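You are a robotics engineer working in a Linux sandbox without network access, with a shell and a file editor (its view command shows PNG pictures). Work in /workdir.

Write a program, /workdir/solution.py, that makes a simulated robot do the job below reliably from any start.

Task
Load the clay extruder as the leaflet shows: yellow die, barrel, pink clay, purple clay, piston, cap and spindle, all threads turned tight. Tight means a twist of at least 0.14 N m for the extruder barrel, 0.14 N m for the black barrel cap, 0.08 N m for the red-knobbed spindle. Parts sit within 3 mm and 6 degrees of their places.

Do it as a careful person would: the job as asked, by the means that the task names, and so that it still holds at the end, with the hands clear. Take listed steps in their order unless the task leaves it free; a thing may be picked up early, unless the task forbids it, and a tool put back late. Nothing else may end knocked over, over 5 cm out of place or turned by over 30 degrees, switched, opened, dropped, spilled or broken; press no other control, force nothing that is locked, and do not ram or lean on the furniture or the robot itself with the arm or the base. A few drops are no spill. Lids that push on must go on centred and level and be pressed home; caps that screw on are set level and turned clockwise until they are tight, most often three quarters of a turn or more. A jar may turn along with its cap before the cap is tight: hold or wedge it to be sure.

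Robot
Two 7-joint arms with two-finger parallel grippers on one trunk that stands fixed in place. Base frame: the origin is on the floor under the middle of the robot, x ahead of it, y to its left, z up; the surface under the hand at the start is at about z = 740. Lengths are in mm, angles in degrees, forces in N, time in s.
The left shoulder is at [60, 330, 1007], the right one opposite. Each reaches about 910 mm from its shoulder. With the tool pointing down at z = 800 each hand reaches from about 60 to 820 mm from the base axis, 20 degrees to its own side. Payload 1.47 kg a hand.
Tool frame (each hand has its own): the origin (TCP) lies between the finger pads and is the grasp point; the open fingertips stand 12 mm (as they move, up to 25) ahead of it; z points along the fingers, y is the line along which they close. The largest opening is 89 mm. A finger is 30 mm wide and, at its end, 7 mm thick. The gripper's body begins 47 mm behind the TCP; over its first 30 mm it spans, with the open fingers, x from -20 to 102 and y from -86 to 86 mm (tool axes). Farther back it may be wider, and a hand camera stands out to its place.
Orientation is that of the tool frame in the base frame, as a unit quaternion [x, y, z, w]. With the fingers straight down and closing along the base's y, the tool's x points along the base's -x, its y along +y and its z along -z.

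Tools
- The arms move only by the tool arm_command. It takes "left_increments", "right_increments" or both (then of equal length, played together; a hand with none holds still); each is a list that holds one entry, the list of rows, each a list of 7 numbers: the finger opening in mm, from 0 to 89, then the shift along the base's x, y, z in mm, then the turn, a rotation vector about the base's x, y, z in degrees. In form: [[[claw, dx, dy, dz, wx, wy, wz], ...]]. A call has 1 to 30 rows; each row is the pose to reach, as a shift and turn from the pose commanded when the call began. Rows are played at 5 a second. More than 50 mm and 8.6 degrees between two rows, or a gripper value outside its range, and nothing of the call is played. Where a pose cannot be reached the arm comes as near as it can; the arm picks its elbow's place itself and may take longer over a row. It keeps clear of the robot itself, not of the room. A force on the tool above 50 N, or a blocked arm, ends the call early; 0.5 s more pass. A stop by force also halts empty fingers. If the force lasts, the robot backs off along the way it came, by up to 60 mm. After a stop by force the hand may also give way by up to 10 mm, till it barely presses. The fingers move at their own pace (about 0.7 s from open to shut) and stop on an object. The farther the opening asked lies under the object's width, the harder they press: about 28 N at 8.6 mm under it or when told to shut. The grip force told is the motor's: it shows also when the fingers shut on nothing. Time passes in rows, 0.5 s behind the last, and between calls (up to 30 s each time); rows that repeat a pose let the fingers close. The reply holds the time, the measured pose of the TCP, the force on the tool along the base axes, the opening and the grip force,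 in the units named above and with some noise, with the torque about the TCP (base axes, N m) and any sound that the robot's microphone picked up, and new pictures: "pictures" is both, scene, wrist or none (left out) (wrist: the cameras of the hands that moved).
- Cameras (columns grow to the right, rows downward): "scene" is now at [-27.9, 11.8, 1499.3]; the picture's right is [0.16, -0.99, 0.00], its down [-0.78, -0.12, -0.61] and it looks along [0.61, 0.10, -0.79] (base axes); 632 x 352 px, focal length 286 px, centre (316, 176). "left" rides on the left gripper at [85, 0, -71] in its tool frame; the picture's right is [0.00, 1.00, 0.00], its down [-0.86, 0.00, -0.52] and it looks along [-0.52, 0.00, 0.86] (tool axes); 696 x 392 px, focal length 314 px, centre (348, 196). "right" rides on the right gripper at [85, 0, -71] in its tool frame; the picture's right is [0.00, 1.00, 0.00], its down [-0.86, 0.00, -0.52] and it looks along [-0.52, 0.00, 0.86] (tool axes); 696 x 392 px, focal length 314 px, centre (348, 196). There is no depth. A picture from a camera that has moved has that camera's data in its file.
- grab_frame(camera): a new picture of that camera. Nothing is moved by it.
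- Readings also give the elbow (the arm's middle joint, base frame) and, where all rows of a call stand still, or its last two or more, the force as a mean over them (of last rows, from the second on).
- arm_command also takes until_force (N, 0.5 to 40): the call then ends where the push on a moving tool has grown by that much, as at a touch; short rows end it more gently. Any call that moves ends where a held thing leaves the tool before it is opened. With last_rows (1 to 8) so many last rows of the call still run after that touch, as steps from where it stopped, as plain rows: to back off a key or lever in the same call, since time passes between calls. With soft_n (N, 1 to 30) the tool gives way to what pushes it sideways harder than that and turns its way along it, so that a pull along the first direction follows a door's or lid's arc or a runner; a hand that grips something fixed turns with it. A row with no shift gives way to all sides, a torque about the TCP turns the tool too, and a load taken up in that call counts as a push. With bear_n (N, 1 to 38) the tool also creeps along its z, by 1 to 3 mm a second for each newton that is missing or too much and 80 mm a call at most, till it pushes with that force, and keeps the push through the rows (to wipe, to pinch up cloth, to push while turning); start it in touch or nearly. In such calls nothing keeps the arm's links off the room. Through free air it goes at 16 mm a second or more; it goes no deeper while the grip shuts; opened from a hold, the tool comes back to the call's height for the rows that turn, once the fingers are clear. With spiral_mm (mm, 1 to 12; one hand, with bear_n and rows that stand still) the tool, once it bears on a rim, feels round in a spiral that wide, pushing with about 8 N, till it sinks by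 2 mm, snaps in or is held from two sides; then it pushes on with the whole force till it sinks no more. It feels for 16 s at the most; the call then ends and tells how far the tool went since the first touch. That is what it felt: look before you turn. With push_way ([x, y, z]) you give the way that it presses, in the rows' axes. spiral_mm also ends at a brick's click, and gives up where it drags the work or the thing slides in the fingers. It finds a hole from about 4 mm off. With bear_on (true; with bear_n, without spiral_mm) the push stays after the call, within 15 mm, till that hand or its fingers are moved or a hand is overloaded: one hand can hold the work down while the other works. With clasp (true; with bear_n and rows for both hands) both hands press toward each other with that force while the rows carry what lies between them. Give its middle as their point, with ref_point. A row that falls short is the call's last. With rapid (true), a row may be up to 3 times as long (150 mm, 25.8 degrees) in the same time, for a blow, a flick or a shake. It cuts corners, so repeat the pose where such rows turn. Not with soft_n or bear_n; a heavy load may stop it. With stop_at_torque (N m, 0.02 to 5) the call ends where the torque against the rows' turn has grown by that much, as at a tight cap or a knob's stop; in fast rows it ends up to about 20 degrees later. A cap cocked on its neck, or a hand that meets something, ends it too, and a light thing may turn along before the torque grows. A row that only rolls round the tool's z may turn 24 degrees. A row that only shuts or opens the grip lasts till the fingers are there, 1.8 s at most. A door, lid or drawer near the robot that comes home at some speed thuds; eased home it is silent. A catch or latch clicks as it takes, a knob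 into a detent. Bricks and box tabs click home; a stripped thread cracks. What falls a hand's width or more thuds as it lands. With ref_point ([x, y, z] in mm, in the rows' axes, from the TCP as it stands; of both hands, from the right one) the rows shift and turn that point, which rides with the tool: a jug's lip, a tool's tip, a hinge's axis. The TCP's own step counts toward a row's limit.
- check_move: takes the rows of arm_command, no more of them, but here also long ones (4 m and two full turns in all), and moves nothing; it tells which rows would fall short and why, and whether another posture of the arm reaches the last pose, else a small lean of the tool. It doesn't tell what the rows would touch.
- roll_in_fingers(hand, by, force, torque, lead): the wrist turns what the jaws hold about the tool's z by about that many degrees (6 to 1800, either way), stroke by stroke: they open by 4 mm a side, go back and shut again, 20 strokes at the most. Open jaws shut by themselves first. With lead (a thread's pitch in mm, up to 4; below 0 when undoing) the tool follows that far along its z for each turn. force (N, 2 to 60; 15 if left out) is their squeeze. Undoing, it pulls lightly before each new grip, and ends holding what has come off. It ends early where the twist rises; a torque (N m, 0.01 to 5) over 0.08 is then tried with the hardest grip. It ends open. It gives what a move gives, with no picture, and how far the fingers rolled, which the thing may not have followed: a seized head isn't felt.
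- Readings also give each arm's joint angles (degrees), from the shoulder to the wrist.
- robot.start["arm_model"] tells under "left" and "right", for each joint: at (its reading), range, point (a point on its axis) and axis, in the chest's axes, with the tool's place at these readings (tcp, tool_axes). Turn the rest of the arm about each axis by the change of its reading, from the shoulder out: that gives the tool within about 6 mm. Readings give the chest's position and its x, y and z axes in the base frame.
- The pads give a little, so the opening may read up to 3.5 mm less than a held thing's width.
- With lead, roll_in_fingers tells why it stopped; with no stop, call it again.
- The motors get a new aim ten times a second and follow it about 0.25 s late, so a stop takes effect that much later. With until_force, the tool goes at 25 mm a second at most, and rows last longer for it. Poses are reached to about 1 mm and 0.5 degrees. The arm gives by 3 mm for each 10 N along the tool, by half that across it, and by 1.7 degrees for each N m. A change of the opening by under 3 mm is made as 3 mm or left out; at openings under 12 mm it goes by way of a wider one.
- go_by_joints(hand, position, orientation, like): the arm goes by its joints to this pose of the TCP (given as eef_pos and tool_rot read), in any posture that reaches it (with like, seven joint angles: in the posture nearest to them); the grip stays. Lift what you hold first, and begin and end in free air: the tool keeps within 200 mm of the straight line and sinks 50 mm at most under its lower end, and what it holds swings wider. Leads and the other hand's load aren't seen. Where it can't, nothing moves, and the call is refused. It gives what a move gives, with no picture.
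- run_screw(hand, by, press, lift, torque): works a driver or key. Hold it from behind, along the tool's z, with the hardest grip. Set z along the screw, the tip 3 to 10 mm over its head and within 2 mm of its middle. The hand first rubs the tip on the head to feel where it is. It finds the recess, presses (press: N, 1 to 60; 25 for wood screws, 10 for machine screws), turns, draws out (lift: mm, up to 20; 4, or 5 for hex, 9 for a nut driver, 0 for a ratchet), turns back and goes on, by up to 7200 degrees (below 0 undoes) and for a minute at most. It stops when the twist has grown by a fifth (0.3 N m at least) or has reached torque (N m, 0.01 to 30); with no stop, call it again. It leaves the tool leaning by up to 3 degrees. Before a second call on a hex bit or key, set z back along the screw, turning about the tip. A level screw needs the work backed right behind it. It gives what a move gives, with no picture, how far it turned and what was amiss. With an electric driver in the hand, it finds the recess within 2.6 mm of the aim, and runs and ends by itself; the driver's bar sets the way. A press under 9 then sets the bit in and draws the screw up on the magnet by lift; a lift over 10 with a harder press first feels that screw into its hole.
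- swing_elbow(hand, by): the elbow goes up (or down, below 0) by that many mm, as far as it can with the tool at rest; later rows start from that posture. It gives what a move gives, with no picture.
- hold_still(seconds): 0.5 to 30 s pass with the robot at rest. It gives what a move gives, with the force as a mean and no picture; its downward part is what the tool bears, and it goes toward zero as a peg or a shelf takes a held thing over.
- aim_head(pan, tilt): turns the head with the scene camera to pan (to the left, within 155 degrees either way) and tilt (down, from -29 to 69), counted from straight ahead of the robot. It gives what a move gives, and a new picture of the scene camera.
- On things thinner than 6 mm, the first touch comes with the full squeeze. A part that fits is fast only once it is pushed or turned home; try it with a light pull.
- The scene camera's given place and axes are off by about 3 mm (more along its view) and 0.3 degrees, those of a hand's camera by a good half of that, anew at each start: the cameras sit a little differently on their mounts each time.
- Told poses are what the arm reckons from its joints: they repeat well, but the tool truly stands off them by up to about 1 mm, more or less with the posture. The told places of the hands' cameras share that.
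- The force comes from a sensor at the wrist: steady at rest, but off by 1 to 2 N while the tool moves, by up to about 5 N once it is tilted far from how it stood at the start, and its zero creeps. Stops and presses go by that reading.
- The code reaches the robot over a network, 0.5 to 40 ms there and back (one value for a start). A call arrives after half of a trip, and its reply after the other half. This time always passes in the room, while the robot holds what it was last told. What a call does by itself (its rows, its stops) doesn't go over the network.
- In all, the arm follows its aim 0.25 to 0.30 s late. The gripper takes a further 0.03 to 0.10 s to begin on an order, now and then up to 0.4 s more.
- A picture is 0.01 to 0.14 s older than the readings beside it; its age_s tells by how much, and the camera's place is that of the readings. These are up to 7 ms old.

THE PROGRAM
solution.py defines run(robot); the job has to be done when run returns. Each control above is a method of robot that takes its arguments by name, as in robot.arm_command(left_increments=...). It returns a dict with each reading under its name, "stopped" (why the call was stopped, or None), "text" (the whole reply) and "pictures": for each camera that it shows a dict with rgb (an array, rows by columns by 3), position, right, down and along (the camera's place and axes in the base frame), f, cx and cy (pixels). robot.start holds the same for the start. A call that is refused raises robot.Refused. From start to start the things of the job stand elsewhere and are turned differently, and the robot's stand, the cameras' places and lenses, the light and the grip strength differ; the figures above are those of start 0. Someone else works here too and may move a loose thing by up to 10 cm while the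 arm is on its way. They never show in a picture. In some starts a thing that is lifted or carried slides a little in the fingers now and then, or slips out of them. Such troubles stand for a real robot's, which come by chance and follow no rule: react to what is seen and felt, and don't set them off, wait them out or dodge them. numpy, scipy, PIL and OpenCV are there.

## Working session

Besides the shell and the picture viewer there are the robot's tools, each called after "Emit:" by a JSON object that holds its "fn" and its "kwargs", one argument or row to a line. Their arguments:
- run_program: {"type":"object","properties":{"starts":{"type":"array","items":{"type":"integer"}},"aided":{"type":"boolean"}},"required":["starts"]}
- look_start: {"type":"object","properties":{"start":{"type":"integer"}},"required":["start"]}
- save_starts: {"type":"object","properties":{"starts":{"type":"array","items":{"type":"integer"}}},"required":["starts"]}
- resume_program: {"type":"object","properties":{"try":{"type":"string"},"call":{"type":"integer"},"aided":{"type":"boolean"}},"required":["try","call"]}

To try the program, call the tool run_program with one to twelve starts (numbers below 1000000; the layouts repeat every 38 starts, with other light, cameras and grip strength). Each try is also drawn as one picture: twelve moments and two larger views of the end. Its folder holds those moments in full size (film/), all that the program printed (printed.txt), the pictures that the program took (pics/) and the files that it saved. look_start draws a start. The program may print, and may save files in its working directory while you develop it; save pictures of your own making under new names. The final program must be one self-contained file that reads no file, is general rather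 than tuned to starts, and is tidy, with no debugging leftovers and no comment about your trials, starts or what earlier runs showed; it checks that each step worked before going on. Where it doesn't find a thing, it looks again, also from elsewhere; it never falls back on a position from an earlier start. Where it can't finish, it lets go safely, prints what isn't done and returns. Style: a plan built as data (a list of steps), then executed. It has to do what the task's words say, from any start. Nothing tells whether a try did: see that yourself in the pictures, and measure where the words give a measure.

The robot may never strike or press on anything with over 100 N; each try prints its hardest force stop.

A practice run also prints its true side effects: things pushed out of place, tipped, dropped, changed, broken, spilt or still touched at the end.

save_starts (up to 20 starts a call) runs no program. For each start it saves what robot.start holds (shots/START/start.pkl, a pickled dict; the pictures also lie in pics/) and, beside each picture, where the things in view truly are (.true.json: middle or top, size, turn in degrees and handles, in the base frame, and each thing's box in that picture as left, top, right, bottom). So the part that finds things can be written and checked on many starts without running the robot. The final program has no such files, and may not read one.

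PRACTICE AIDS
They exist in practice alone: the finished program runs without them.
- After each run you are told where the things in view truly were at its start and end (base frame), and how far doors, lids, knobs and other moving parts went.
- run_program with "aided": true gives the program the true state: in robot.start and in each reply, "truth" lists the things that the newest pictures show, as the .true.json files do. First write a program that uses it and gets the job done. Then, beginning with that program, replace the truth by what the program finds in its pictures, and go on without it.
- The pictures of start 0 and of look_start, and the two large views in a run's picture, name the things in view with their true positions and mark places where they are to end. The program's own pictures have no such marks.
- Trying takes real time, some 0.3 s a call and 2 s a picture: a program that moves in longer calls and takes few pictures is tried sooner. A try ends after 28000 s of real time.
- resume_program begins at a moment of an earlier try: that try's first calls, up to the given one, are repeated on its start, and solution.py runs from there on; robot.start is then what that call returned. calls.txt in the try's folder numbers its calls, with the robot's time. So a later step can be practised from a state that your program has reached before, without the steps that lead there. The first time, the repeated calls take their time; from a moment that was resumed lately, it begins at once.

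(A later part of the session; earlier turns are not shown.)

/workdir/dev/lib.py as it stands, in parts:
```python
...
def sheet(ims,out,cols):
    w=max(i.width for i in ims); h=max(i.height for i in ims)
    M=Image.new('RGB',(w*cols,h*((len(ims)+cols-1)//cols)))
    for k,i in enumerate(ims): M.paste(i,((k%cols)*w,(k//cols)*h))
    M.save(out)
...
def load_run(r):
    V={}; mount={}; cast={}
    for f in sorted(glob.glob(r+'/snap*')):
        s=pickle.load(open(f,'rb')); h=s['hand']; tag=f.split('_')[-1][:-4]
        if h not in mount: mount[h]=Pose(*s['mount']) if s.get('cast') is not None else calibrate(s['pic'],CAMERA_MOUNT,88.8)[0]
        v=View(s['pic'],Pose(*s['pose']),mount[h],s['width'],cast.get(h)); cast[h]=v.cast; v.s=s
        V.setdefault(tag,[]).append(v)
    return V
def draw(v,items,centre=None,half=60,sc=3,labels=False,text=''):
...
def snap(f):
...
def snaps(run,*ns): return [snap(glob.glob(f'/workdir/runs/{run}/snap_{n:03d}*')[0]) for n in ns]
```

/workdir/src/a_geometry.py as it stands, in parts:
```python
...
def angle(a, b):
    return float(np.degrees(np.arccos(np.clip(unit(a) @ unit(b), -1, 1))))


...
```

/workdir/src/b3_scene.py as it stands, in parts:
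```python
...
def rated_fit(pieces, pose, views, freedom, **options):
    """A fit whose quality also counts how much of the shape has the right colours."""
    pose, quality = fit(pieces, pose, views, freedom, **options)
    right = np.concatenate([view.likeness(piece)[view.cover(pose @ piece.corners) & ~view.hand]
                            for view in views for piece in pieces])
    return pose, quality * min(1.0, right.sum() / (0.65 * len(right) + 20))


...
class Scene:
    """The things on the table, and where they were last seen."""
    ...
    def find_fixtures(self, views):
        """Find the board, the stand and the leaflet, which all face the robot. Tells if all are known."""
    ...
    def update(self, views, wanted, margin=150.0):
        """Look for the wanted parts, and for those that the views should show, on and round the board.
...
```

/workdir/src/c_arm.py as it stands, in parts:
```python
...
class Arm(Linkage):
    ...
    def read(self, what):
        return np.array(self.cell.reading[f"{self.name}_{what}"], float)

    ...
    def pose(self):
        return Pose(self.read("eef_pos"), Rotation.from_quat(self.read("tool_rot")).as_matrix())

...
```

```bash
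cd /workdir && for s in 76 80 81; do echo "######## $s"; grep -v '^\[[0-9]* [0-9]*s cpu[0-9]*\]       \(tighten\|enter\|held_fast\|press\)' runs/032_start$s/log.txt | cut -c1-210 | grep -v "   fits\|stand-off q0.[6-9]" | head -95; done
```

```text
######## 76
[0 0s cpu1] ==== STEP 0 yellow die
[24 41s cpu10] survey {'yellow die': '0.78', 'barrel': '0.77', 'pink clay': '0.77', 'purple clay': '0.79', 'piston': '0.81', 'cap': '0.82', 'spindle': '0.70', 'green die': '0.80', 'red die': '0.78'} stand [574.
[34 69s cpu12] locate yellow die [696.2 181.9 754.7] t0.0 q1.02 true ([697.0, 182.0, 754.0], 0) lost []
[34 69s cpu18] grasp True left c153 lean0 pit0 w24 o16 h[-0.   0.  24.2]
[42 91s cpu18] picked yellow die w 22.8 28.2 hold [ 0.1 -0.3 23.9] [  0.2  -0.1 -57.3]
[52 112s cpu20] watch [573.4 100.7 831.5] t0.1 true ([574.0, 100.0, 832.0], 0) hold [-0.5  0.1 25.2] [  0.3  -0.1 -57.3] stand [574.7 100.4 817. ] q0.59 ([581.0, 100.0, 783.0], 0)
[54 115s cpu20] enter True [-0.4 -0.  -1.7]
[68 137s cpu21] inspect 0.41097934882179743 [574.9 100.1 819.3] t0.8 true ([575.0, 100.0, 819.0], 0) stand [574.8 100.6 816.9] q0.70 shares 
[68 137s cpu21] ==== STEP 1 barrel
[75 149s cpu26] locate barrel [754.5 132.4 764.8] t105.1 q0.94 true ([755.0, 132.0, 765.0], 105) lost []
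[75 149s cpu31] grasp True left c371 lean33 pit90 w43 o7 h[31.1 -0.  18.6]
[75 149s cpu43] grasp False left c73 lean15 pit120 w43 o16 h[-31.2   0.   34.1]
[79 178s cpu44]    stand-off q0.51 [ 1.9 -2.   0. ]
[82 185s cpu44] picked barrel w 41.2 27.8 hold [-31.2   0.5  34.1] [-49.6   0.1  28.7]
[82 185s cpu44] FAILED in lay_down there is no place to lay the barrel down
[83 187s cpu44] FAILED in lay_down there is no place to lay the barrel down
[84 190s cpu44]       stop recover arm_command stopped in row 12 (left hand): the force on the tool changed by as much as was asked; the 
[93 206s cpu47] locate barrel [754.4 132.1 764.1] t104.8 q0.95 true ([755.0, 132.0, 764.0], 105) lost []
[93 206s cpu51] grasp True left c584 lean33 pit90 w43 o7 h[31.1  0.  18.6]
[93 206s cpu61] grasp False left c74 lean15 pit120 w43 o16 h[-31.2   0.   34.1]
[97 230s cpu61]    stand-off q0.57 [ 2.5 -2.7  0. ]
[100 237s cpu61] picked barrel w 41.2 27.3 hold [-31.4   0.5  33.7] [-49.6   0.   28.7]
[100 237s cpu61] FAILED in lay_down there is no place to lay the barrel down
[101 239s cpu61] FAILED in lay_down there is no place to lay the barrel down
[102 243s cpu61]       stop recover arm_command stopped in row 12 (left hand): the force on the tool changed by as much as was asked; the 
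[111 261s cpu64] locate barrel [754.5 131.9 764.1] t104.8 q0.93 true ([755.0, 132.0, 764.0], 105) lost []
[111 261s cpu68] grasp True left c584 lean33 pit90 w43 o7 h[31.1  0.  18.6]
[111 261s cpu82] grasp False left c87 lean14 pit105 w43 o16 h[36.4  0.  25.8]
[118 294s cpu82] picked barrel w 41.5 27.7 hold [36.   0.1 25.7] [55.3  0.  15. ]
[131 314s cpu85] locate barrel [523.4 279.1 767.7] t96.7 q0.88 true ([524.0, 279.0, 768.0], 96) lost []
[131 314s cpu85] grasp True left c87 lean22 pit75 w29 o16 h[-0.1  0.  17.3]
[136 324s cpu86]    stand-off q0.48 [-1.6  0.1  0. ]
[139 331s cpu86] picked barrel w 28.8 27.7 hold [-0.2  0.5 17.4] [ 55.4  -0.1 -14.7]
[143 339s cpu86] FAILED in watch the right hand has no place to look from
[143 339s cpu86] FAILED in insert the right hand has no place to look from
[148 354s cpu87]       stop lay_down arm_command stopped in row 7 (left hand): the force on the tool changed by as much as was asked; the c
[157 370s cpu89] locate barrel [520.4 279.9 767.6] t95.8 q0.96 true ([521.0, 280.0, 768.0], 96) lost []
[157 370s cpu90] grasp True left c76 lean36 pit60 w29 o16 h[-0.1  0.  19.8]
[162 381s cpu91]    stand-off q0.49 [2.6 2.1 0. ]
[165 389s cpu91] picked barrel w 28.5 27.6 hold [-0.3 -0.1 19.8] [ 49.7  -0.1 -28.5]
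[167 392s cpu91] REFUSED go_by_joints was refused: it found no way there; nothing moved {'hand': 'left', 'position': [539.3334394246808, 85.87925915711789, 898.3834846568748], 'orientation': [0.7927703257969335
[178 414s cpu92] watch [574.9 100.3 879.9] t0.2 true ([575.0, 101.0, 879.0], 0) hold [ 2.8  0.2 18.2] [ 49.7   0.  -28.6] stand [574.2 100.9 817. ] q0.68 ([581.0, 100.0, 783.0], 0)
[181 420s cpu92] enter False [ 0.4 -0.5  6.5]
[187 428s cpu94] watch [574.6 100.3 873.7] t0.7 true ([575.0, 101.0, 873.0], 1) hold [ 3.3  0.5 18.3] [ 49.6  -0.1 -28.7] stand [573.9 101.1 817. ] q0.60 ([580.0, 100.0, 783.0], 0)
[190 434s cpu94] enter False [-0.2  0.6  7.2]
[196 441s cpu95] watch [573.4 101.5 873.5] t0.3 true ([574.0, 102.0, 873.0], 0) hold [ 3.3  0.4 18.4] [ 49.6  -0.1 -28.7] stand [573.6 100.6 817. ] q0.62 ([580.0, 100.0, 783.0], 0)
[199 447s cpu95] enter True [ 0.2 -0.7  1.6]
[214 473s cpu96] inspect 6.6746143254395065 [573.6  99.9 853.7] t0.1 true ([574.0, 100.0, 853.0], 0) stand [573.6  99.9 817. ] q0.70 shares 
[225 556s cpu97]    roll ['fingers rolled: 900.0', 'strokes: 7']
[226 568s cpu97]    roll ['fingers rolled: 1.0', 'strokes: 2', 'stopped: the twist at the wrist rose to the torque asked for']
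[226 568s cpu97]       stop tighten roll_in_fingers the twist at the wrist rose to the torque asked for
[229 573s cpu97] tighten True
[239 591s cpu98] inspect 0.8053810949371609 [573.5  99.6 847.8] t0.2 true ([574.0, 100.0, 847.0], 0) stand [573.5  99.7 817. ] q0.72 shares 
[239 591s cpu98] ==== STEP 2 pink clay
[247 603s cpu99] locate pink clay [478.4 169.3 760. ] t0.0 q1.10 true ([479.0, 169.0, 760.0], 0) lost []
[247 603s cpu101] grasp True left c39 lean0 pit0 w19 o16 h[-0.   0.  23.7]
[254 620s cpu101] picked pink clay w 18.8 17.7 hold [-0.3 -0.2 23.3] [  0.1  -0.2 -57.3]
[263 640s cpu102] watch [573.4  98.5 910.2] t0.2 true ([574.0, 99.0, 910.0], 0) hold [ 0.4  0.5 22.8] [ -0.2   0.1 -57.3] stand [573.9  99.8 817.2] q0.69 ([580.0, 99.0, 783.0], 0)
[265 643s cpu102] enter True [ 0.2  0.2 -1. ]
[280 670s cpu103] inspect 0.0 [573.5  99.6 836.1] t0.0 true ([574.0, 100.0, 836.0], 0) stand [573.5  99.6 817.1] q0.63 shares [np.float64(1.0), np.float64(0.0)]
[280 670s cpu103] ==== STEP 3 purple clay
[289 688s cpu104] locate purple clay [418.1 138.8 751. ] t0.0 q1.13 true ([418.0, 139.0, 751.0], 0) lost []
[289 688s cpu106] grasp True left c39 lean0 pit0 w19 o16 h[ 0.   0.  22.6]
[298 706s cpu106] picked purple clay w 18.8 18.3 hold [ 0.4  0.3 23.2] [ -0.1   0.2 -57.3]
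[309 728s cpu107] watch [573.5 101.1 910.1] t0.2 true ([574.0, 101.0, 910.0], 0) hold [ 0.7 -0.3 23.3] [ -0.2   0.2 -57.3] stand [573.9  99.9 817.1] q0.63 ([580.0, 99.0, 783.0], 0)
[311 731s cpu107] enter True [-0.4  0.3 -0.9]
[325 755s cpu108] inspect 0.0 [573.3  99.7 858.1] t0.0 true ([574.0, 99.0, 858.0], 0) stand [573.3  99.7 817.1] q0.58 shares [np.float64(1.0), np.float64(0.0)]
[325 755s cpu108] ==== STEP 4 piston
[336 778s cpu109] locate piston [486.6 -94.7 757.2] t0.0 q1.05 true ([487.0, -95.0, 757.0], 0) lost []
[336 778s cpu114] grasp True left c115 lean0 pit0 w19 o16 h[ 0. -0. 25.]
[348 810s cpu114] picked piston w 19.5 28.0 hold [ 0.   0.1 25.1] [  0.1   0.1 -57.3]
[359 829s cpu116] watch [573.   99.1 907.5] t0.2 true ([574.0, 99.0, 907.0], 0) hold [-0.4  0.1 24.7] [  0.2   0.1 -57.3] stand [574.3  99.3 817.2] q0.57 ([580.0, 99.0, 783.0], 0)
[364 838s cpu116] enter True [-0.9  0.1 -1.6]
[378 861s cpu117] inspect 12.020323236344439 [573.4  99.5 889. ] t1.5 true ([574.0, 99.0, 889.0], 0) stand [573.7  99.9 817. ] q0.56 shares 
[388 880s cpu117] ==== STEP 5 cap
[395 894s cpu118] locate cap [470.4 106.1 758.4] t0.0 q1.05 true ([471.0, 106.0, 758.0], 0) lost []
[395 894s cpu121] grasp True left c34 lean0 pit0 w38 o16 h[ 0.   0.  20.2]
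[403 913s cpu121] picked cap w 38.0 28.1 hold [ 0.  -0.4 19.9] [ -0.2   0.1 -57.3]
[414 935s cpu122] watch [573.7 100.3 908.9] t0.3 true ([574.0, 100.0, 909.0], 0) hold [ 0.6 -0.3 19.5] [ -0.1   0.1 -57.3] stand [573.8 100.1 817.1] q0.63 ([580.0, 99.0, 783.0], 0)
[417 940s cpu122] enter True [ 0.  -0.2  0.2]
[431 964s cpu123] inspect 5.965552910080646 [573.3  99.8 894. ] t1.1 true ([574.0, 100.0, 894.0], 0) stand [573.5  99.9 817. ] q0.58 shares 
[442 1048s cpu124]    roll ['fingers rolled: 900.0', 'strokes: 7']
[443 1060s cpu124]    roll ['fingers rolled: 10.0', 'strokes: 2', 'stopped: the twist at the wrist rose to the torque asked for']
[443 1060s cpu124]       stop tighten roll_in_fingers the twist at the wrist rose to the torque asked for
[446 1066s cpu124] tighten True
[457 1082s cpu125] inspect -0.046924339872475684 [573.5  99.5 888. ] t1.1 true ([574.0, 100.0, 888.0], 0) stand [573.7  99.5 817. ] q0.63 shares 
[457 1082s cpu125] ==== STEP 6 spindle
[468 1106s cpu126] locate spindle [ 741.3 -123.1  755.6] t85.2 q0.88 true ([742.0, -123.0, 755.0], 86) lost []
[468 1106s cpu128] grasp True right c140 lean5 pit90 w34 o16 h[27.7  0.  19.4]
[476 1126s cpu128] picked spindle w 33.5 27.9 hold [27.5  0.3 19.5] [-57.3  -0.1   0. ]
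[489 1149s cpu130] watch [574.1  99.3 940.4] t0.1 true ([574.0, 99.0, 941.0], 1) hold [27.9  0.2 20. ] [-57.3   0.    0.1] stand [574.   99.9 817. ] q0.71 ([580.0, 99.0, 783.0], 0)
[502 1167s cpu130] held_fast True
[502 1167s cpu130] enter True [-0.5 13.1 -0.3]
[515 1189s cpu131] inspect 9.371443561092178 [573.8 100.5 929.2] t1.7 true ([574.0, 100.0, 930.0], 0) stand [573.5  99.9 816.9] q0.62 shares 
[524 1270s cpu131]    roll ['fingers rolled: 900.0', 'strokes: 7']
######## 80
[0 0s cpu0] ==== STEP 0 yellow die
[25 42s cpu11] survey {'yellow die': '0.80', 'barrel': '0.79', 'pink clay': '0.72', 'purple clay': '0.65', 'piston': '0.81', 'cap': '0.82', 'spindle': None, 'green die': '0.81', 'red die': '0.77'} stand [575.8 
[36 73s cpu13] locate yellow die [593.9 226.4 755. ] t0.0 q1.04 true ([593.0, 227.0, 754.0], 0) lost ['spindle']
[36 73s cpu20] grasp True left c138 lean0 pit0 w24 o16 h[ 0.   0.  24.2]
[44 97s cpu20] picked yellow die w 22.7 28.1 hold [ 0.2 -0.1 24. ] [ -0.1   0.2 -57.3]
[54 117s cpu22] watch [576.4  98.3 831.3] t0.2 true ([576.0, 99.0, 832.0], 0) hold [ 0.4  0.3 25.3] [ -0.2   0.2 -57.3] stand [575.6  98.7 816.9] q0.65 ([581.0, 100.0, 783.0], 0)
[56 120s cpu22] enter True [ 0.4 -0.1 -0.9]
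[69 140s cpu23] inspect 0.9106369939024717 [574.6  98.2 819.9] t5.0 true ([575.0, 99.0, 819.0], 0) stand [574.9  98.8 817. ] q0.71 shares 
[69 140s cpu23] ==== STEP 1 barrel
[76 151s cpu28] locate barrel [722.3 150.  768.2] t96.1 q0.91 true ([722.0, 151.0, 768.0], 96) lost ['spindle']
[76 151s cpu29] grasp True left c84 lean21 pit75 w29 o16 h[ 0.1 -0.  17.3]
[83 172s cpu29] picked barrel w 28.3 28.1 hold [ 0.1 -0.  17.2] [-55.3  -0.2 -14.9]
[94 194s cpu31] watch [575.6  96.9 876.6] t0.1 true ([575.0, 99.0, 876.0], 0) hold [-0.5 -0.6 18.7] [-55.4  -0.2 -14.8] stand [575.7  99.2 817. ] q0.71 ([581.0, 100.0, 783.0], 0)
[96 198s cpu31] enter True [ 0.1 -0.9  0.5]
[107 217s cpu32] inspect 7.0880266714822255 [575.5 100.7 854.1] t0.5 true ([575.0, 100.0, 853.0], 0) stand [575.5  99.8 817. ] q0.78 shares 
[117 299s cpu32]    roll ['fingers rolled: 900.0', 'strokes: 7']
[118 312s cpu32]    roll ['fingers rolled: 21.0', 'strokes: 2', 'stopped: the twist at the wrist rose to the torque asked for']
[118 312s cpu32]       stop tighten roll_in_fingers the twist at the wrist rose to the torque asked for
[123 320s cpu32] tighten True
[133 336s cpu33] inspect 1.7914593780955101 [575.4 100.4 848.8] t0.6 true ([575.0, 100.0, 847.0], 0) stand [575.4  99.6 817. ] q0.73 shares 
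[133 336s cpu33] ==== STEP 2 pink clay
[142 350s cpu34] locate pink clay [473.2  93.3 760.1] t0.0 q1.11 true ([473.0, 94.0, 760.0], 0) lost ['spindle']
[142 350s cpu37] grasp True left c41 lean0 pit0 w19 o16 h[-0.  -0.  23.7]
[150 369s cpu37] picked pink clay w 18.5 17.9 hold [-0.  -0.2 23.5] [ -0.1  -0.1 -57.3]
[160 387s cpu38] watch [575.1  99.4 909.9] t0.3 true ([575.0, 101.0, 910.0], 1) hold [ 0.2 -0.3 23.8] [  0.   -0.2 -57.3] stand [575.5  98.9 817.2] q0.62 ([581.0, 100.0, 783.0], 0)
[162 390s cpu38] enter True [ 0.1 -0.  -1. ]
[177 417s cpu39] inspect 0.0 [575.2  99.4 836. ] t0.0 true ([575.0, 101.0, 836.0], 0) stand [575.2  99.4 817. ] q0.72 shares [np.float64(1.0), np.float64(0.0)]
[177 417s cpu39] ==== STEP 3 purple clay
[188 438s cpu40] locate purple clay [ 529.9 -154.8  760.2] t0.0 q1.12 true ([530.0, -154.0, 760.0], 0) lost ['spindle']
[188 438s cpu43] grasp True right c60 lean0 pit0 w19 o16 h[ 0.   0.  23.7]
[192 447s cpu44]    stand-off q0.00 [-2.3  1.4  0. ]
[192 447s cpu44] FAILED in pick the purple clay is no longer where it was
[203 464s cpu45] locate purple clay [ 599.9 -101.5  760. ] t0.0 q1.13 true ([600.0, -100.0, 760.0], 0) lost ['spindle']
[203 464s cpu49] grasp True right c70 lean0 pit0 w19 o16 h[ 0.   0.  23.7]
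[211 482s cpu49] picked purple clay w 18.5 18.4 hold [-0.3 -0.1 23.5] [  0.1  -0.  -57.3]
[223 514s cpu56] watch [575.1 101.2 910.5] t0.3 true ([575.0, 101.0, 910.0], 0) hold [-0.4 -1.6 23. ] [ -0.   -0.  -57.3] stand [575.5  99.9 817.2] q0.57 ([581.0, 100.0, 783.0], 0)
[225 517s cpu56] enter True [ 0.   0.1 -0.6]
[243 550s cpu57]       TEXT left hand out of reach, approached as far as the arm can: row 3 (row 3: joint 1 at its end (1 is at the shoulder); short by 17.0 mm and 0.0 degrees)
[244 551s cpu57] inspect 0.0 [575.4  99.2 858.1] t0.0 true ([575.0, 100.0, 858.0], 0) stand [575.4  99.2 817.1] q0.65 shares [np.float64(1.0), np.float64(0.0)]
[244 551s cpu57] ==== STEP 4 piston
[254 569s cpu58] locate piston [423.  205.4 749.6] t89.9 q0.96 true ([423.0, 207.0, 750.0], 90) lost ['spindle']
[254 569s cpu64] grasp True left c160 lean0 pit90 w19 o16 h[16.  0. 20.]
[264 592s cpu64] picked piston w 19.6 27.6 hold [16.1 -0.2 20.3] [57.3  0.3 -0.1]
[277 616s cpu65] watch [575.8  98.2 907.4] t179.8 true ([575.0, 100.0, 907.0], 1) hold [16.3 -1.  21. ] [57.3  0.2 -0.1] stand [575.6  98.9 817.3] q0.76 ([581.0, 100.0, 783.0], 0)
[281 623s cpu65] enter True [ 0.3 -0.3  1. ]
[294 644s cpu66] inspect 15.177293173962312 [576.   99.6 892.3] t1.9 true ([575.0, 100.0, 892.0], 1) stand [576.1  99.  817.1] q0.68 shares 
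[308 668s cpu66] FAILED in press the piston does not go home
[318 685s cpu67] inspect 10.512195886704035 [576.4 100.  887.6] t3.2 true ([576.0, 100.0, 887.0], 8) stand [576.6  99.6 817.1] q0.64 shares 
[331 708s cpu67] ==== STEP 5 cap
[340 725s cpu68] locate cap [462.8 151.  758.7] t0.0 q1.04 true ([462.0, 152.0, 758.0], 0) lost ['spindle']
[340 725s cpu71] grasp True left c31 lean0 pit0 w38 o16 h[-0.   0.  19.2]
[348 744s cpu71] picked cap w 38.1 28.2 hold [-0.  -0.1 19.2] [  0.1   0.1 -57.3]
[358 762s cpu72] watch [577.3  99.6 907.7] t0.3 true ([577.0, 100.0, 908.0], 0) hold [ 0.2  0.3 20. ] [  0.    0.1 -57.3] stand [576.4  98.9 817.1] q0.64 ([582.0, 100.0, 783.0], 0)
[360 766s cpu72] enter True [-0.1  0.1 -0.3]
[374 787s cpu73] inspect 6.487101159295889 [575.8  99.  894.5] t1.9 true ([575.0, 100.0, 894.0], 0) stand [576.2  98.5 817. ] q0.75 shares 
[384 869s cpu74]    roll ['fingers rolled: 900.0', 'strokes: 7']
[385 881s cpu74]    roll ['fingers rolled: 1.0', 'strokes: 2', 'stopped: the twist at the wrist rose to the torque asked for']
[385 881s cpu74]       stop tighten roll_in_fingers the twist at the wrist rose to the torque asked for
[389 888s cpu74] tighten True
[399 904s cpu74] inspect 0.5357365655432886 [575.7  99.4 888.6] t2.0 true ([575.0, 100.0, 888.0], 0) stand [576.3  98.9 817. ] q0.75 shares 
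[399 904s cpu74] ==== STEP 6 spindle
[421 936s cpu78] survey {'spindle': '0.56', 'green die': '1.02', 'red die': '1.03'} stand [576.   98.7 817. ] t0.0 leaf [784.  114.3 740. ] t22.0
[429 955s cpu79] locate spindle [ 639.9 -210.7  756.4] t66.3 q0.89 true ([640.0, -209.0, 756.0], 67) lost []
[429 955s cpu85] grasp True right c88 lean6 pit60 w34 o7 h[15.1  0.  25.6]
[436 976s cpu86] picked spindle w 33.3 27.8 hold [15.  0. 26.] [-49.6   0.1 -28.7]
[448 997s cpu87] watch [577.4  99.  941.4] t0.9 true ([576.0, 99.0, 941.0], 2) hold [14.  -0.8 26.9] [-49.9   0.5 -28.2] stand [576.3  99.4 817.3] q0.63 ([581.0, 100.0, 783.0], 0)
[461 1016s cpu87] held_fast True
[461 1016s cpu87] enter True [-7.3  7.8  1.3]
[475 1040s cpu88] inspect 9.809100153943746 [576.2 100.  929.8] t1.4 true ([575.0, 100.0, 930.0], 0) stand [576.   99.2 817. ] q0.74 shares 
[484 1121s cpu88]    roll ['fingers rolled: 900.0', 'strokes: 7']
[485 1146s cpu88]    roll ['fingers rolled: 142.0', 'strokes: 4', 'stopped: the twist at the wrist rose to the torque asked for']
[485 1146s cpu88]       stop tighten roll_in_fingers the twist at the wrist rose to the torque asked for
[488 1151s cpu88] tighten True
[498 1167s cpu89] inspect -0.1868858945330203 [576.7  99.4 919.8] t3.1 true ([575.0, 100.0, 920.0], 0) stand [575.7  99.7 817. ] q0.70 shares 
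######## 81
[0 0s cpu0] ==== STEP 0 yellow die
[26 42s cpu12] survey {'yellow die': '0.71', 'barrel': '0.50', 'pink clay': '0.76', 'purple clay': '0.72', 'piston': '0.72', 'cap': '0.73', 'spindle': '0.77', 'green die': '0.66', 'red die': '0.74'} stand [575.
[36 73s cpu13] locate yellow die [750.1 110.7 752.2] t39.7 q1.11 true ([751.0, 111.0, 751.0], 40) lost []
[36 73s cpu20] grasp True left c225 lean20 pit60 w24 o16 h[-15.    0.   22.6]
[43 94s cpu20] picked yellow die w 23.2 27.8 hold [-14.7  -0.2  22.4] [ 49.6  -0.  -28.7]
[54 116s cpu22] watch [575.7 -49.7 833.4] t0.1 true ([576.0, -49.0, 832.0], 1) hold [-13.8   0.1  22.7] [ 49.7  -0.  -28.6] stand [575.2 -49.8 817. ] q0.53 ([581.0, -50.0, 783.0], 0)
[56 120s cpu22] enter True [ 0.1 -0.1  0.3]
[72 152s cpu23] inspect 1.6250347024534904 [575.5 -50.4 820.7] t0.9 true ([575.0, -50.0, 819.0], 0) stand [576.1 -50.6 817. ] q0.60 shares 
[72 152s cpu23] ==== STEP 1 barrel
[79 165s cpu27] locate barrel [ 727.5 -280.   769.6] t96.9 q0.90 true ([727.0, -279.0, 768.0], 96) lost []
[79 165s cpu29] grasp True right c87 lean37 pit60 w29 o16 h[-0.1  0.  17.3]
[84 178s cpu29]    stand-off q0.38 [0.3 3.3 0. ]
[87 185s cpu29]       stop pick arm_command stopped in row 8 (right hand): the held thing left the tool; the commanded pose is now the
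[87 185s cpu29] FAILED in pick the barrel slipped out of the fingers
[96 200s cpu31] locate barrel [ 726.5 -279.2  769.4] t96.8 q0.90 true ([726.0, -278.0, 768.0], 96) lost []
[96 200s cpu32] grasp True right c97 lean37 pit60 w29 o16 h[ 0.1  0.  17.3]
[104 218s cpu32] picked barrel w 28.3 28.3 hold [ 0.   0.1 16.7] [-49.6   0.2 -28.6]
[117 245s cpu34] watch [576.  -50.5 874.8] t0.4 true ([576.0, -50.0, 875.0], 1) hold [ 1.1 -0.  17.6] [-49.5   0.1 -28.9] stand [574.3 -49.6 817. ] q0.53 ([581.0, -50.0, 783.0], 0)
[119 250s cpu34] enter True [ 0.5 -0.6  0.2]
[132 273s cpu35] inspect 8.102961541960099 [574.7 -50.3 855.1] t0.3 true ([575.0, -50.0, 853.0], 0) stand [575.5 -49.1 817. ] q0.59 shares 
[142 354s cpu35]    roll ['fingers rolled: 900.0', 'strokes: 7']
[143 366s cpu35]    roll ['fingers rolled: 1.0', 'strokes: 2', 'stopped: the twist at the wrist rose to the torque asked for']
[143 366s cpu35]       stop tighten roll_in_fingers the twist at the wrist rose to the torque asked for
[146 371s cpu35] tighten True
[156 387s cpu36] inspect 1.9546239695083614 [574.9 -50.1 849. ] t0.3 true ([575.0, -50.0, 847.0], 0) stand [575.6 -50.  817. ] q0.66 shares 
[156 387s cpu36] ==== STEP 2 pink clay
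[162 396s cpu37] locate pink clay [ 479.3 -188.7  761.2] t0.3 q1.05 true ([479.0, -189.0, 760.0], 0) lost []
[162 396s cpu40] grasp True right c41 lean0 pit0 w19 o16 h[ 0.   0.  22.6]
[166 406s cpu40]    stand-off q0.00 [ 1.9  0.8 -0. ]
[166 406s cpu40] FAILED in pick the pink clay is no longer where it was
[176 420s cpu42] locate pink clay [ 515.  -264.1  761.1] t0.5 q1.06 true ([515.0, -264.0, 760.0], 0) lost []
[176 420s cpu44] grasp True right c43 lean1 pit0 w19 o16 h[-0.   0.  22.6]
[183 435s cpu44] picked pink clay w 18.9 18.3 hold [ 0.6  0.  22.8] [ -0.1   0.  -57.3]
[191 451s cpu45]       stop travel arm_command stopped in row 12 (left hand): the force on the tool changed by as much as was asked (hand
[191 451s cpu45] FAILED in watch the left arm did not arrive (stopped in row 12 (left hand): the force on the tool changed by as much as was asked (hand on the other arm); the commanded pose now lies on the row
[191 451s cpu45] FAILED in insert the left arm did not arrive (stopped in row 12 (left hand): the force on the tool changed by as much as was asked (hand on the other arm); the commanded pose now lies on the ro
[192 452s cpu45]       stop recover arm_command stopped in row 5 (right hand): the force on the tool changed by as much as was asked (hand
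[193 454s cpu45]       stop recover arm_command stopped in row 5 (right hand): the force on the tool changed by as much as was asked (hand
[195 457s cpu45]       stop recover arm_command stopped in row 4 (right hand): the force on the tool changed by as much as was asked (hand
[196 458s cpu45]       stop recover arm_command stopped in row 5 (right hand): the force on the tool changed by as much as was asked (hand
[198 462s cpu45] FAILED in inspect the left arm did not arrive (out of reach)
[209 480s cpu46] inspect None [575.6 -47.8 893.5] t23.9 true ([576.0, -48.0, 892.0], 27) stand [574.7 -48.7 817.1] q0.58 shares 
[209 480s cpu56] grasp True right c101 lean10 pit15 w19 o16 h[ 2.1 -0.  25.4]
[219 510s cpu56] picked pink clay w 18.9 17.6 hold [ 2.  -0.2 25. ] [-14.8  -0.1 -55.4]
[232 540s cpu58] watch [573.9 -47.3 909.4] t0.1 true ([575.0, -48.0, 909.0], 3) hold [ 3.4  1.  25.3] [-14.8  -0.  -55.3] stand [574.5 -49.8 817.2] q0.59 ([581.0, -50.0, 783.0], 0)
[234 544s cpu58] enter True [ 0.2 -0.  -0.8]
[234 544s cpu59] FAILED in insert the left arm has no clear way there
[235 546s cpu60] FAILED in lay_down the left arm has no clear way there
[236 549s cpu60]       stop recover arm_command stopped in row 6 (right hand): the force on the tool changed by as much as was asked; the 
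[239 555s cpu61] FAILED in inspect the left arm has no clear way there
[239 555s cpu62] FAILED in inspect the left arm has no clear way there
[239 555s cpu63] FAILED in inspect the left arm has no clear way there
[239 555s cpu64] FAILED in inspect the left arm has no clear way there
[239 555s cpu64] FAILED in inspect the left arm has no clear way there
[239 555s cpu65] FAILED in inspect the left arm has no clear way there
[239 555s cpu66] FAILED in inspect the left arm has no clear way there
[239 555s cpu67] FAILED in inspect the left arm has no clear way there
```

```bash
cd /workdir && for s in 94 95 102; do echo "######## $s"; grep -v '^\[[0-9]* [0-9]*s cpu[0-9]*\]       \(tighten\|enter\|held_fast\|press\)' runs/032_start$s/log.txt | grep -v "   fits" | grep -B4 -A2 "FAILED\|REFUSED" | cut -c1-200 | head -60; done; grep -h REFUSED runs/032*/log.txt | cut -c1-420
```

```text
######## 94
######## 95
[42 86s cpu19]    stand-off q0.97 [0.4 0.1 0. ]
[45 94s cpu19] picked yellow die w 22.8 25.7 hold [ 0.3 -0.3 24.8] [  0.1   0.  -57.3]
[56 125s cpu30] watch [575.5  -2.2 831.8] t0.1 true ([575.0, -1.0, 832.0], 1) hold [ 1.5  0.4 26. ] [ -0.    0.1 -57.3] stand [576.   -0.8 817. ] q0.64 ([581.0, 0.0, 783.0], 0)
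[58 129s cpu30] enter True [ 0.1 -0.1 -0.8]
[58 129s cpu31] FAILED in insert the right arm has no clear way there
[59 131s cpu33] FAILED in lay_down the right arm has no clear way there
[60 136s cpu33]       stop recover arm_command stopped in row 6 (left hand): the force on the tool changed by as much as was asked; the c
[72 156s cpu34] inspect 0.861136217556691 [576.   -1.5 819.9] t0.7 true ([575.0, 0.0, 819.0], 0) stand [575.7  -1.2 817. ] q0.73 shares 
--
[323 760s cpu185]    stand-off q0.91 [ 0.4  0.3 -0. ]
[326 767s cpu185] picked cap w 38.1 25.7 hold [ 0.3  0.4 19. ] [  0.1  -0.  -57.3]
[339 792s cpu189] watch [576.2  -1.6 908.7] t0.3 true ([576.0, -1.0, 908.0], 0) hold [ 0.7  0.9 19.1] [ -0.4  -0.5 -57.3] stand [576.2  -0.7 817.1] q0.58 ([581.0, 0.0, 783.0], 0)
[341 796s cpu189] enter True [-0.9  0.6  0.5]
[341 796s cpu190] FAILED in insert the right arm has no clear way there
[342 798s cpu190]       stop recover arm_command stopped in row 3 (left hand): the force on the tool changed by as much as was asked; the c
[343 801s cpu191] FAILED in lay_down the right arm has no clear way there
[344 804s cpu191]       stop recover arm_command stopped in row 5 (left hand): the force on the tool changed by as much as was asked; the c
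[359 828s cpu192] inspect 6.570855876862311 [575.9  -0.4 894.6] t0.8 true ([575.0, 0.0, 894.0], 0) stand [576.2   0.  817. ] q0.71 shares 
######## 102
[41 87s cpu18]    stand-off q0.91 [ 0.3  0.4 -0. ]
[44 95s cpu18] picked yellow die w 22.8 27.9 hold [ 0.1 -0.  24.6] [  0.    0.  -57.3]
[56 120s cpu20] watch [625.8 149.6 833. ] t0.2 true ([626.0, 150.0, 833.0], 0) hold [ 0.2 -1.  24.7] [ -0.1   0.  -57.3] stand [624.7 150.8 817. ] q0.62 ([631.0, 150.0, 783.0], 0)
[58 124s cpu20] enter True [-0.2 -0.7 -0.7]
[58 124s cpu21] FAILED in insert the right arm has no clear way there
[77 164s cpu25] locate yellow die [612.2 348.7 754.5] t0.0 q1.06 true ([613.0, 350.0, 754.0], 0) lost []
[77 164s cpu29] grasp True left c144 lean0 pit0 w24 o16 h[-0.   0.  24.2]
[81 177s cpu30]    stand-off q0.94 [-0.   0.2  0. ]
[84 184s cpu30] picked yellow die w 23.1 27.6 hold [-0.3 -0.2 24. ] [  0.1   0.1 -57.3]
[95 209s cpu31] watch [625.4 151.4 832.5] t0.3 true ([626.0, 151.0, 833.0], 0) hold [-0.1 -1.  24.3] [  0.1   0.1 -57.3] stand [625.2 150.6 817. ] q0.66 ([631.0, 150.0, 783.0], 0)
[97 212s cpu31] enter True [ 0.  -0.1  0.6]
[97 212s cpu32] FAILED in insert the right arm has no clear way there
[115 250s cpu34] locate yellow die [612.4 348.3 754.8] t0.0 q1.07 true ([613.0, 350.0, 754.0], 0) lost []
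[115 250s cpu37] grasp True left c145 lean0 pit0 w24 o16 h[ 0.  -0.  24.2]
--
[298 664s cpu59] ==== STEP 4 piston
[304 676s cpu60] locate piston [467.6 126.4 748. ] t0.0 q0.98 true ([469.0, 127.0, 748.0], 0) lost []
[304 676s cpu62] grasp True left c106 lean0 pit0 w19 o16 h[ 0.  0. 25.]
[308 685s cpu62]    stand-off q0.00 [-0.1 -0.1  0. ]
[308 685s cpu62] FAILED in pick the piston is no longer where it was
[320 702s cpu64] locate piston [402.4 180.9 748.3] t0.0 q1.12 true ([403.0, 181.0, 748.0], 0) lost []
[320 702s cpu66] grasp True left c107 lean0 pit0 w19 o16 h[ 0.  0. 25.]
[167 392s cpu91] REFUSED go_by_joints was refused: it found no way there; nothing moved {'hand': 'left', 'position': [539.3334394246808, 85.87925915711789, 898.3834846568748], 'orientation': [0.7927703257969335, -0.48178615480407155, 0.373158662707226, -0.012244346511176936], 'like': [11.40742927255075, 6.783505064274047, 13.265524297544076, 145.8938449518222, -7.9083074665380195, -16.337339136813867, -30.13333333333
```

```bash
cd /workdir && grep -A22 "^\[294 " runs/032_start80/log.txt | cut -c1-170; grep -h "      press" runs/032_start{76,94,95,102}/log.txt | cut -c1-150
```

```text
[294 644s cpu66]    fits 0.97 -0.00 0.65 0.79 0.83 0.79
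[294 644s cpu66] inspect 15.177293173962312 [576.   99.6 892.3] t1.9 true ([575.0, 100.0, 892.0], 1) stand [576.1  99.  817.1] q0.68 shares 
[295 646s cpu66]       press  [462.  152.2 923.4] F [ 0.1  0.2 -0.5] M [-0.11, -0.06, -0.06] w 0.0 
[301 656s cpu66]       press  [571.5 100.8 928.7] F [0.  0.2 0.1] M [-0.09, -0.05, -0.09] w 0.0 stopped in row 9 (left ha
[302 658s cpu66]       press 8 [572.3 100.5 927.8] F [-0.7  0.6  7.2] M [-0.07, -0.06, -0.08] w 0.0 
[303 660s cpu66]       press 12 [573.  100.2 925.6] F [-0.6  0.8 11. ] M [-0.08, -0.04, -0.1] w 0.0 
[304 662s cpu66]       press 17 [572.9 100.2 925.2] F [-3.6  2.6 17.6] M [-0.03, 0.02, -0.07] w 0.0 
[305 664s cpu66]       press 22 [572.7 100.4 925.1] F [-5.6  3.3 21.4] M [-0.03, 0.06, -0.09] w 0.0 
[306 665s cpu66]       press 28 [573.4 100.1 924. ] F [-8.5  4.7 27.5] M [0.0, 0.06, -0.07] w 0.0 
[307 667s cpu66]       press 34 [573.8 100.  923. ] F [-11.1   5.2  33.3] M [-0.02, 0.08, -0.07] w 0.0 
[308 668s cpu66]       press  [571.2 101.1 926.5] F [-0.2  0.2 -0.3] M [-0.07, -0.07, -0.06] w 0.0 
[308 668s cpu66] FAILED in press the piston does not go home
[318 685s cpu67]    fits 0.53 -0.00 0.42 0.45 0.40 0.32
[318 685s cpu67] inspect 10.512195886704035 [576.4 100.  887.6] t3.2 true ([576.0, 100.0, 887.0], 8) stand [576.6  99.6 817.1] q0.64 shares 
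[319 687s cpu67]       press  [462.2 152.5 923.2] F [ 0.3  0.3 -0.4] M [-0.09, -0.04, -0.08] w 0.0 
[326 700s cpu67]       press  [572.4 101.7 923.7] F [0.5 0.3 0.1] M [-0.08, -0.05, -0.09] w 0.0 stopped in row 12 (left h
[327 702s cpu67]       press 8 [572.6 101.5 923.5] F [-1.2  1.4  7.8] M [-0.05, -0.04, -0.08] w 0.0 
[328 703s cpu67]       press 12 [572.6 101.5 923.4] F [-3.2  2.4 11.7] M [-0.04, 0.0, -0.08] w 0.0 
[329 705s cpu67]       press 17 [572.3 101.6 914.7] F [-3.5  2.1  9.6] M [-0.04, 0.03, -0.08] w 0.0 
[330 707s cpu67]       press 22 [572.2 101.4 912.3] F [-9.9  5.4 21.8] M [0.04, 0.15, -0.07] w 0.0 
[331 708s cpu67]       press  [571.7 101.7 925.8] F [-0.1  0.3 -0.3] M [-0.06, -0.07, -0.06] w 0.0 
[331 708s cpu67] ==== STEP 5 cap
[340 725s cpu68] locate cap [462.8 151.  758.7] t0.0 q1.04 true ([462.0, 152.0, 758.0], 0) lost ['spindle']
[340 725s cpu71] grasp True left c31 lean0 pit0 w38 o16 h[-0.   0.  19.2]
[379 863s cpu117]       press  [460.8  63.6 943.7] F [-5.5  0.3  3.1] M [0.14, -0.15, 0.21] w 0.0 
[384 874s cpu117]       press  [569.4 102.5 925. ] F [-4.2  0.6  3.2] M [0.05, -0.25, 0.1] w 0.0 stopped in row 12 (left h
[385 875s cpu117]       press 8 [569.5 102.4 924.9] F [-6.2  1.9  8.4] M [0.11, -0.22, 0.14] w 0.0 
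[386 877s cpu117]       press 12 [569.5 102.2 921.4] F [-6.7  1.4  9.7] M [0.12, -0.22, 0.15] w 0.0 
[387 879s cpu117]       press 17 [569.6 102.  912.1] F [-7.4  2.3 13.7] M [0.16, -0.23, 0.17] w 0.0 
[388 880s cpu117]       press  [569.  102.4 934.1] F [-4.2  0.2  2.2] M [0.08, -0.28, 0.13] w 0.0 
[359 779s cpu97]       press  [495.3 -47.2 921.6] F [0.7 0.  0.2] M [0.0, 0.07, 0.03] w 0.0 
[365 789s cpu97]       press  [571.   52.5 926.5] F [0.2 0.5 0.5] M [-0.02, 0.06, -0.05] w 0.0 stopped in row 11 (left h
[366 790s cpu97]       press 8 [571.   52.5 923.3] F [-0.6  0.7  6.1] M [-0.01, 0.09, -0.04] w 0.0 
[367 792s cpu97]       press 12 [571.   52.4 912.8] F [-1.3  0.5  7. ] M [0.01, 0.15, -0.05] w 0.0 
[368 793s cpu97]       press  [570.8  53.7 938.7] F [0.6 0.8 0.3] M [-0.05, 0.09, -0.08] w 0.0 
[295 704s cpu181]       press  [452.1  11.8 921.9] F [0.6 0.9 2. ] M [-0.17, 0.23, -0.11] w 0.0 
[300 712s cpu181]       press  [571.9  -3.1 927.3] F [0.5 0.6 2.4] M [-0.12, 0.19, -0.04] w 0.0 stopped in row 11 (right 
[301 714s cpu181]       press 8 [572.1  -2.9 927. ] F [-1.9 -0.8  8.4] M [-0.16, 0.23, -0.05] w 0.0 
[302 716s cpu181]       press 12 [573.3  -2.3 926.1] F [-0.9  0.4 11.5] M [-0.12, 0.19, -0.06] w 0.0 
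[303 718s cpu181]       press 17 [573.7  -2.  924.7] F [-1.6  0.1 15.8] M [-0.1, 0.17, -0.06] w 0.0 
[304 719s cpu181]       press 22 [573.6  -2.1 924.4] F [-4.4 -1.6 21.9] M [-0.13, 0.21, -0.07] w 0.0 
[305 721s cpu181]       press 28 [573.4  -2.1 924. ] F [-7.2 -3.5 27.9] M [-0.17, 0.27, -0.07] w 0.0 
[306 723s cpu181]       press 34 [573.3  -2.4 911.9] F [-3.7 -1.3 20.4] M [-0.14, 0.22, -0.06] w 0.0 
[307 724s cpu181]       press  [572.   -3.4 925.6] F [0.3 0.5 1.6] M [-0.14, 0.17, -0.06] w 0.0 
[360 776s cpu68]       press  [564.9  40.6 922.8] F [ 0.6  0.2 -0.1] M [-0.03, 0.04, 0.02] w 0.0 
[365 786s cpu68]       press  [619.5 150.9 924.4] F [0.5 0.6 0.9] M [-0.08, 0.09, -0.06] w 0.0 stopped in row 11 (left h
[366 787s cpu68]       press 8 [619.7 150.9 924.2] F [-2.9  1.6  8. ] M [-0.03, 0.13, -0.05] w 0.0 
[367 789s cpu68]       press 12 [620.1 150.7 924. ] F [-2.9  1.7 12. ] M [0.0, 0.08, -0.02] w 0.0 
[368 791s cpu68]       press 17 [620.8 150.6 923.3] F [-5.5  2.4 17.5] M [-0.05, 0.12, -0.05] w 0.0 
[369 793s cpu68]       press 22 [620.4 150.7 913.4] F [-4.9  3.1 15.8] M [-0.03, 0.19, -0.07] w 0.0 
[370 794s cpu68]       press  [619.3 151.7 931.7] F [ 0.   0.6 -0.1] M [-0.08, 0.0, -0.03] w 0.0 
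```

```bash
cd /workdir
head -12 runs/032_start83/log.txt | cut -c1-330; cat > v/a.py <<'E'
exec(open('/workdir/dev/lib.py').read())
vs=snaps('032_start83',0,1,2,3)
ims=[Image.fromarray(v.rgb.astype('uint8')) for v in vs]
sheet(ims,'/workdir/v/a.png',2)
E
python v/a.py
```

```text
[0 0s cpu0] ==== STEP 0 yellow die
[26 40s cpu11] survey {'yellow die': '0.49', 'barrel': '0.69', 'pink clay': '0.91', 'purple clay': '0.94', 'piston': '0.70', 'cap': '0.88', 'spindle': '0.78', 'green die': '0.85', 'red die': '0.85'} stand [575.7 -99.2 817. ] t0.0 leaf [786.1 -80.5 740. ] t22.0
[34 68s cpu12] locate yellow die [ 453.6 -209.5  754.6] t0.0 q0.60 true ([720.0, 30.0, 754.0], 0) lost []
[34 68s cpu19] grasp True right c129 lean0 pit0 w24 o16 h[ 0.   0.  24.2]
[38 82s cpu20]    stand-off q0.43 [ 0.7 -1.   0. ]
[41 90s cpu20] picked yellow die w 19.7 22.4 hold [-0.2  0.2 24.4] [  0.1  -0.2 -57.3]
[54 117s cpu22]    fits 0.74 0.69 0.36 0.72 0.61 0.73 0.68
[54 117s cpu22] watch [ 579.3 -102.2  830.9] t0.1 true ([720.0, 30.0, 754.0], 0) hold [ 4.7  0.5 26.1] [  0.   -0.2 -57.3] stand [575.4 -99.1 817. ] q0.66 ([581.0, -100.0, 783.0], 0)
[56 120s cpu22]       enter  [572.2 -96.5 845.8] F [ 1.3 -0.1  0.8] M [-0.02, -0.01, 0.01] w 19.7 
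[56 120s cpu22] enter True [ 0.4 -0.4 -0.4]
[69 140s cpu23]    fits 0.41 0.41 0.30 0.31 0.17 0.32
[69 140s cpu23] inspect None None true ([720.0, 30.0, 754.0], 0) stand [574.7 -98.8 817. ] q0.67 shares 
```

View /workdir/v/a.png

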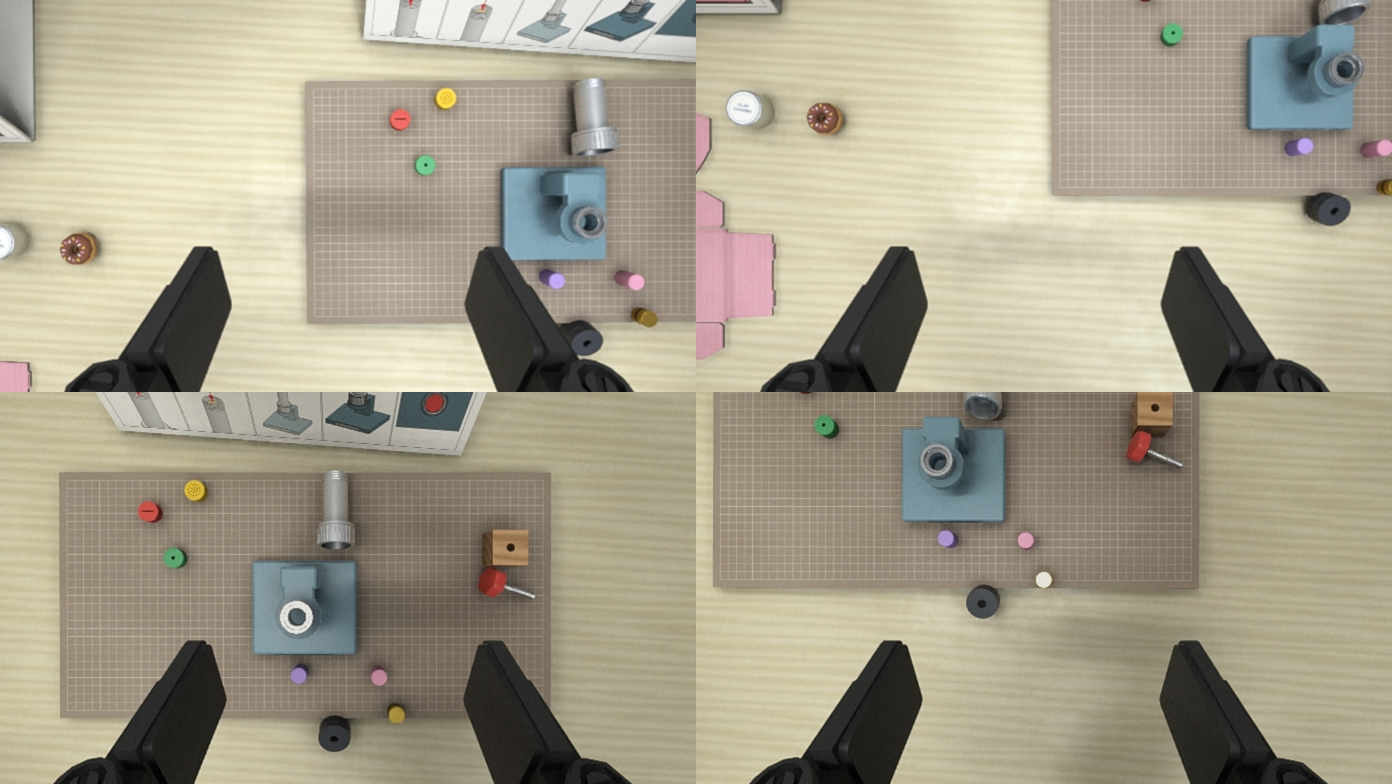

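```bash
cd /workdir && cat > v/a.py <<'E'
exec(open('/workdir/dev/lib.py').read())
V=load_run('/workdir/runs/032_start83'); vs=V['survey'][:4]
S=Scene(); S.find_fixtures(vs)
_c=Scene.candidates
def c(s,part,above):
    r=_c(s,part,above)
    if part.name in('yellow die','piston'): print(part.name,[(p.p.round().tolist(),round(angle(p.z,Z)),round(q,2)) for p,q in r])
    return r
Scene.candidates=c
S.update(vs,list(S.parts.values()))
for p in S.parts.values(): print(p.name,p.pose and p.pose.p,p.quality)
E
python v/a.py
```

```text
yellow die [([721.0, 31.0, 755.0], 0, 0.71), ([453.0, -211.0, 755.0], 0, np.float32(0.36)), ([829.0, -302.0, 746.0], 0, np.float32(0.17)), ([811.0, 116.0, 746.0], 0, np.float32(0.31)), ([719.0, 30.0, 761.0], 91, 0.46), ([720.0, 30.0, 761.0], 90, 0.65), ([456.0, -206.0, 761.0], 90, np.float32(0.48)), ([456.0, -206.0, 761.0], 90, np.float32(0.49))]
piston [([721.0, 31.0, 757.0], 0, 0.63), ([665.0, -324.0, 757.0], 0, np.float64(-0.49)), ([665.0, -352.0, 757.0], 0, np.float64(-0.27)), ([647.0, -325.0, 757.0], 0, np.float64(-0.56)), ([720.0, 31.0, 759.0], 90, 0.65), ([720.0, 31.0, 759.0], 90, 0.7), ([665.0, -352.0, 759.0], 89, np.float64(-0.23)), ([666.0, -353.0, 759.0], 90, np.float64(-0.23))]
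yellow die [ 456.16 -205.92  760.89] 0.49021366
barrel [ 695.82 -137.14  767.82] 0.6880495
pink clay [ 501.22 -187.92  759.97] 0.9097867561592196
purple clay [503.22 -94.6  759.97] 0.9366167988844146
piston [719.94  30.71 758.69] 0.698428985750476
cap [ 428.9  -135.49  753.03] 0.8835727038770163
spindle [ 605.24 -345.35  760.57] 0.7838202528801057
green die [640.53  55.92 754.6 ] 0.8532392027412548
red die [695.83  86.32 754.64] 0.8469945666635139
```

```bash
cd /workdir && ls runs/032_start76 | grep snap | head -40 | tr '\n' ' '; cat > v/a.py <<'E'
exec(open('/workdir/dev/lib.py').read())
ims=[]
for run,pat in (('032_start76','*'),('032_start81','*')):
    fs=sorted(glob.glob(f'/workdir/runs/{run}/snap_*_pick.pkl'))
    for f in fs:
        v=snap(f)
        if 'barrel' not in v.S.parts or 'yellow die' in v.S.parts: continue
        p=v.S.parts['barrel']
        pose,q=rated_fit(p.pieces,p.pose,[v],[1,1,0,0,0,0])
        print(f,q,pose.p-p.pose.p,p.pose.p,v.T['extruder barrel']['centre'])
        ims.append(draw(v,[(p.pieces,p.pose)],half=110,sc=2,text='%.2f'%q))
sheet(ims,'/workdir/v/a.png',3)
E
python v/a.py
```

```text
snap_000_survey.pkl snap_001_survey.pkl snap_002_survey.pkl snap_003_survey.pkl snap_004_locate.pkl snap_005_locate.pkl snap_006_pick.pkl snap_007_watch.pkl snap_008_watch.pkl snap_009_inspect.pkl snap_010_inspect.pkl snap_011_locate.pkl snap_012_locate.pkl snap_013_pick.pkl snap_014_locate.pkl snap_015_locate.pkl snap_016_pick.pkl snap_017_locate.pkl snap_018_locate.pkl snap_019_pick.pkl snap_020_locate.pkl snap_021_locate.pkl snap_022_pick.pkl snap_023_locate.pkl snap_024_locate.pkl snap_025_pick.pkl snap_026_watch.pkl snap_027_watch.pkl snap_028_watch.pkl snap_029_watch.pkl snap_030_watch.pkl snap_031_watch.pkl snap_032_inspect.pkl snap_033_inspect.pkl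 snap_034_inspect.pkl snap_035_inspect.pkl snap_036_locate.pkl snap_037_locate.pkl snap_038_pick.pkl snap_039_watch.pkl /workdir/runs/032_start76/snap_013_pick.pkl 0.5085583698242433 [ 1.88 -2.03  0.  ] [754.49 132.4  764.83] [755.0, 132.0, 765.0]
/workdir/runs/032_start76/snap_016_pick.pkl 0.5663680398587023 [ 2.51 -2.68  0.  ] [754.38 132.06 764.12] [755.0, 132.0, 764.0]
/workdir/runs/032_start76/snap_019_pick.pkl 0.7539912037424167 [ 0.42 -0.26  0.  ] [754.52 131.92 764.08] [755.0, 132.0, 764.0]
/workdir/runs/032_start76/snap_022_pick.pkl 0.48158142 [-1.6   0.06  0.  ] [523.42 279.06 767.71] [524.0, 279.0, 768.0]
/workdir/runs/032_start76/snap_025_pick.pkl 0.49290547 [2.6  2.12 0.  ] [520.38 279.91 767.57] [521.0, 280.0, 768.0]
/workdir/runs/032_start81/snap_013_pick.pkl 0.37838221952709283 [0.32 3.35 0.  ] [ 727.48 -279.97  769.62] [727.0, -279.0, 768.0]
/workdir/runs/032_start81/snap_016_pick.pkl 0.64440588593493 [0.09 0.16 0.  ] [ 726.52 -279.19  769.37] [726.0, -278.0, 768.0]
```

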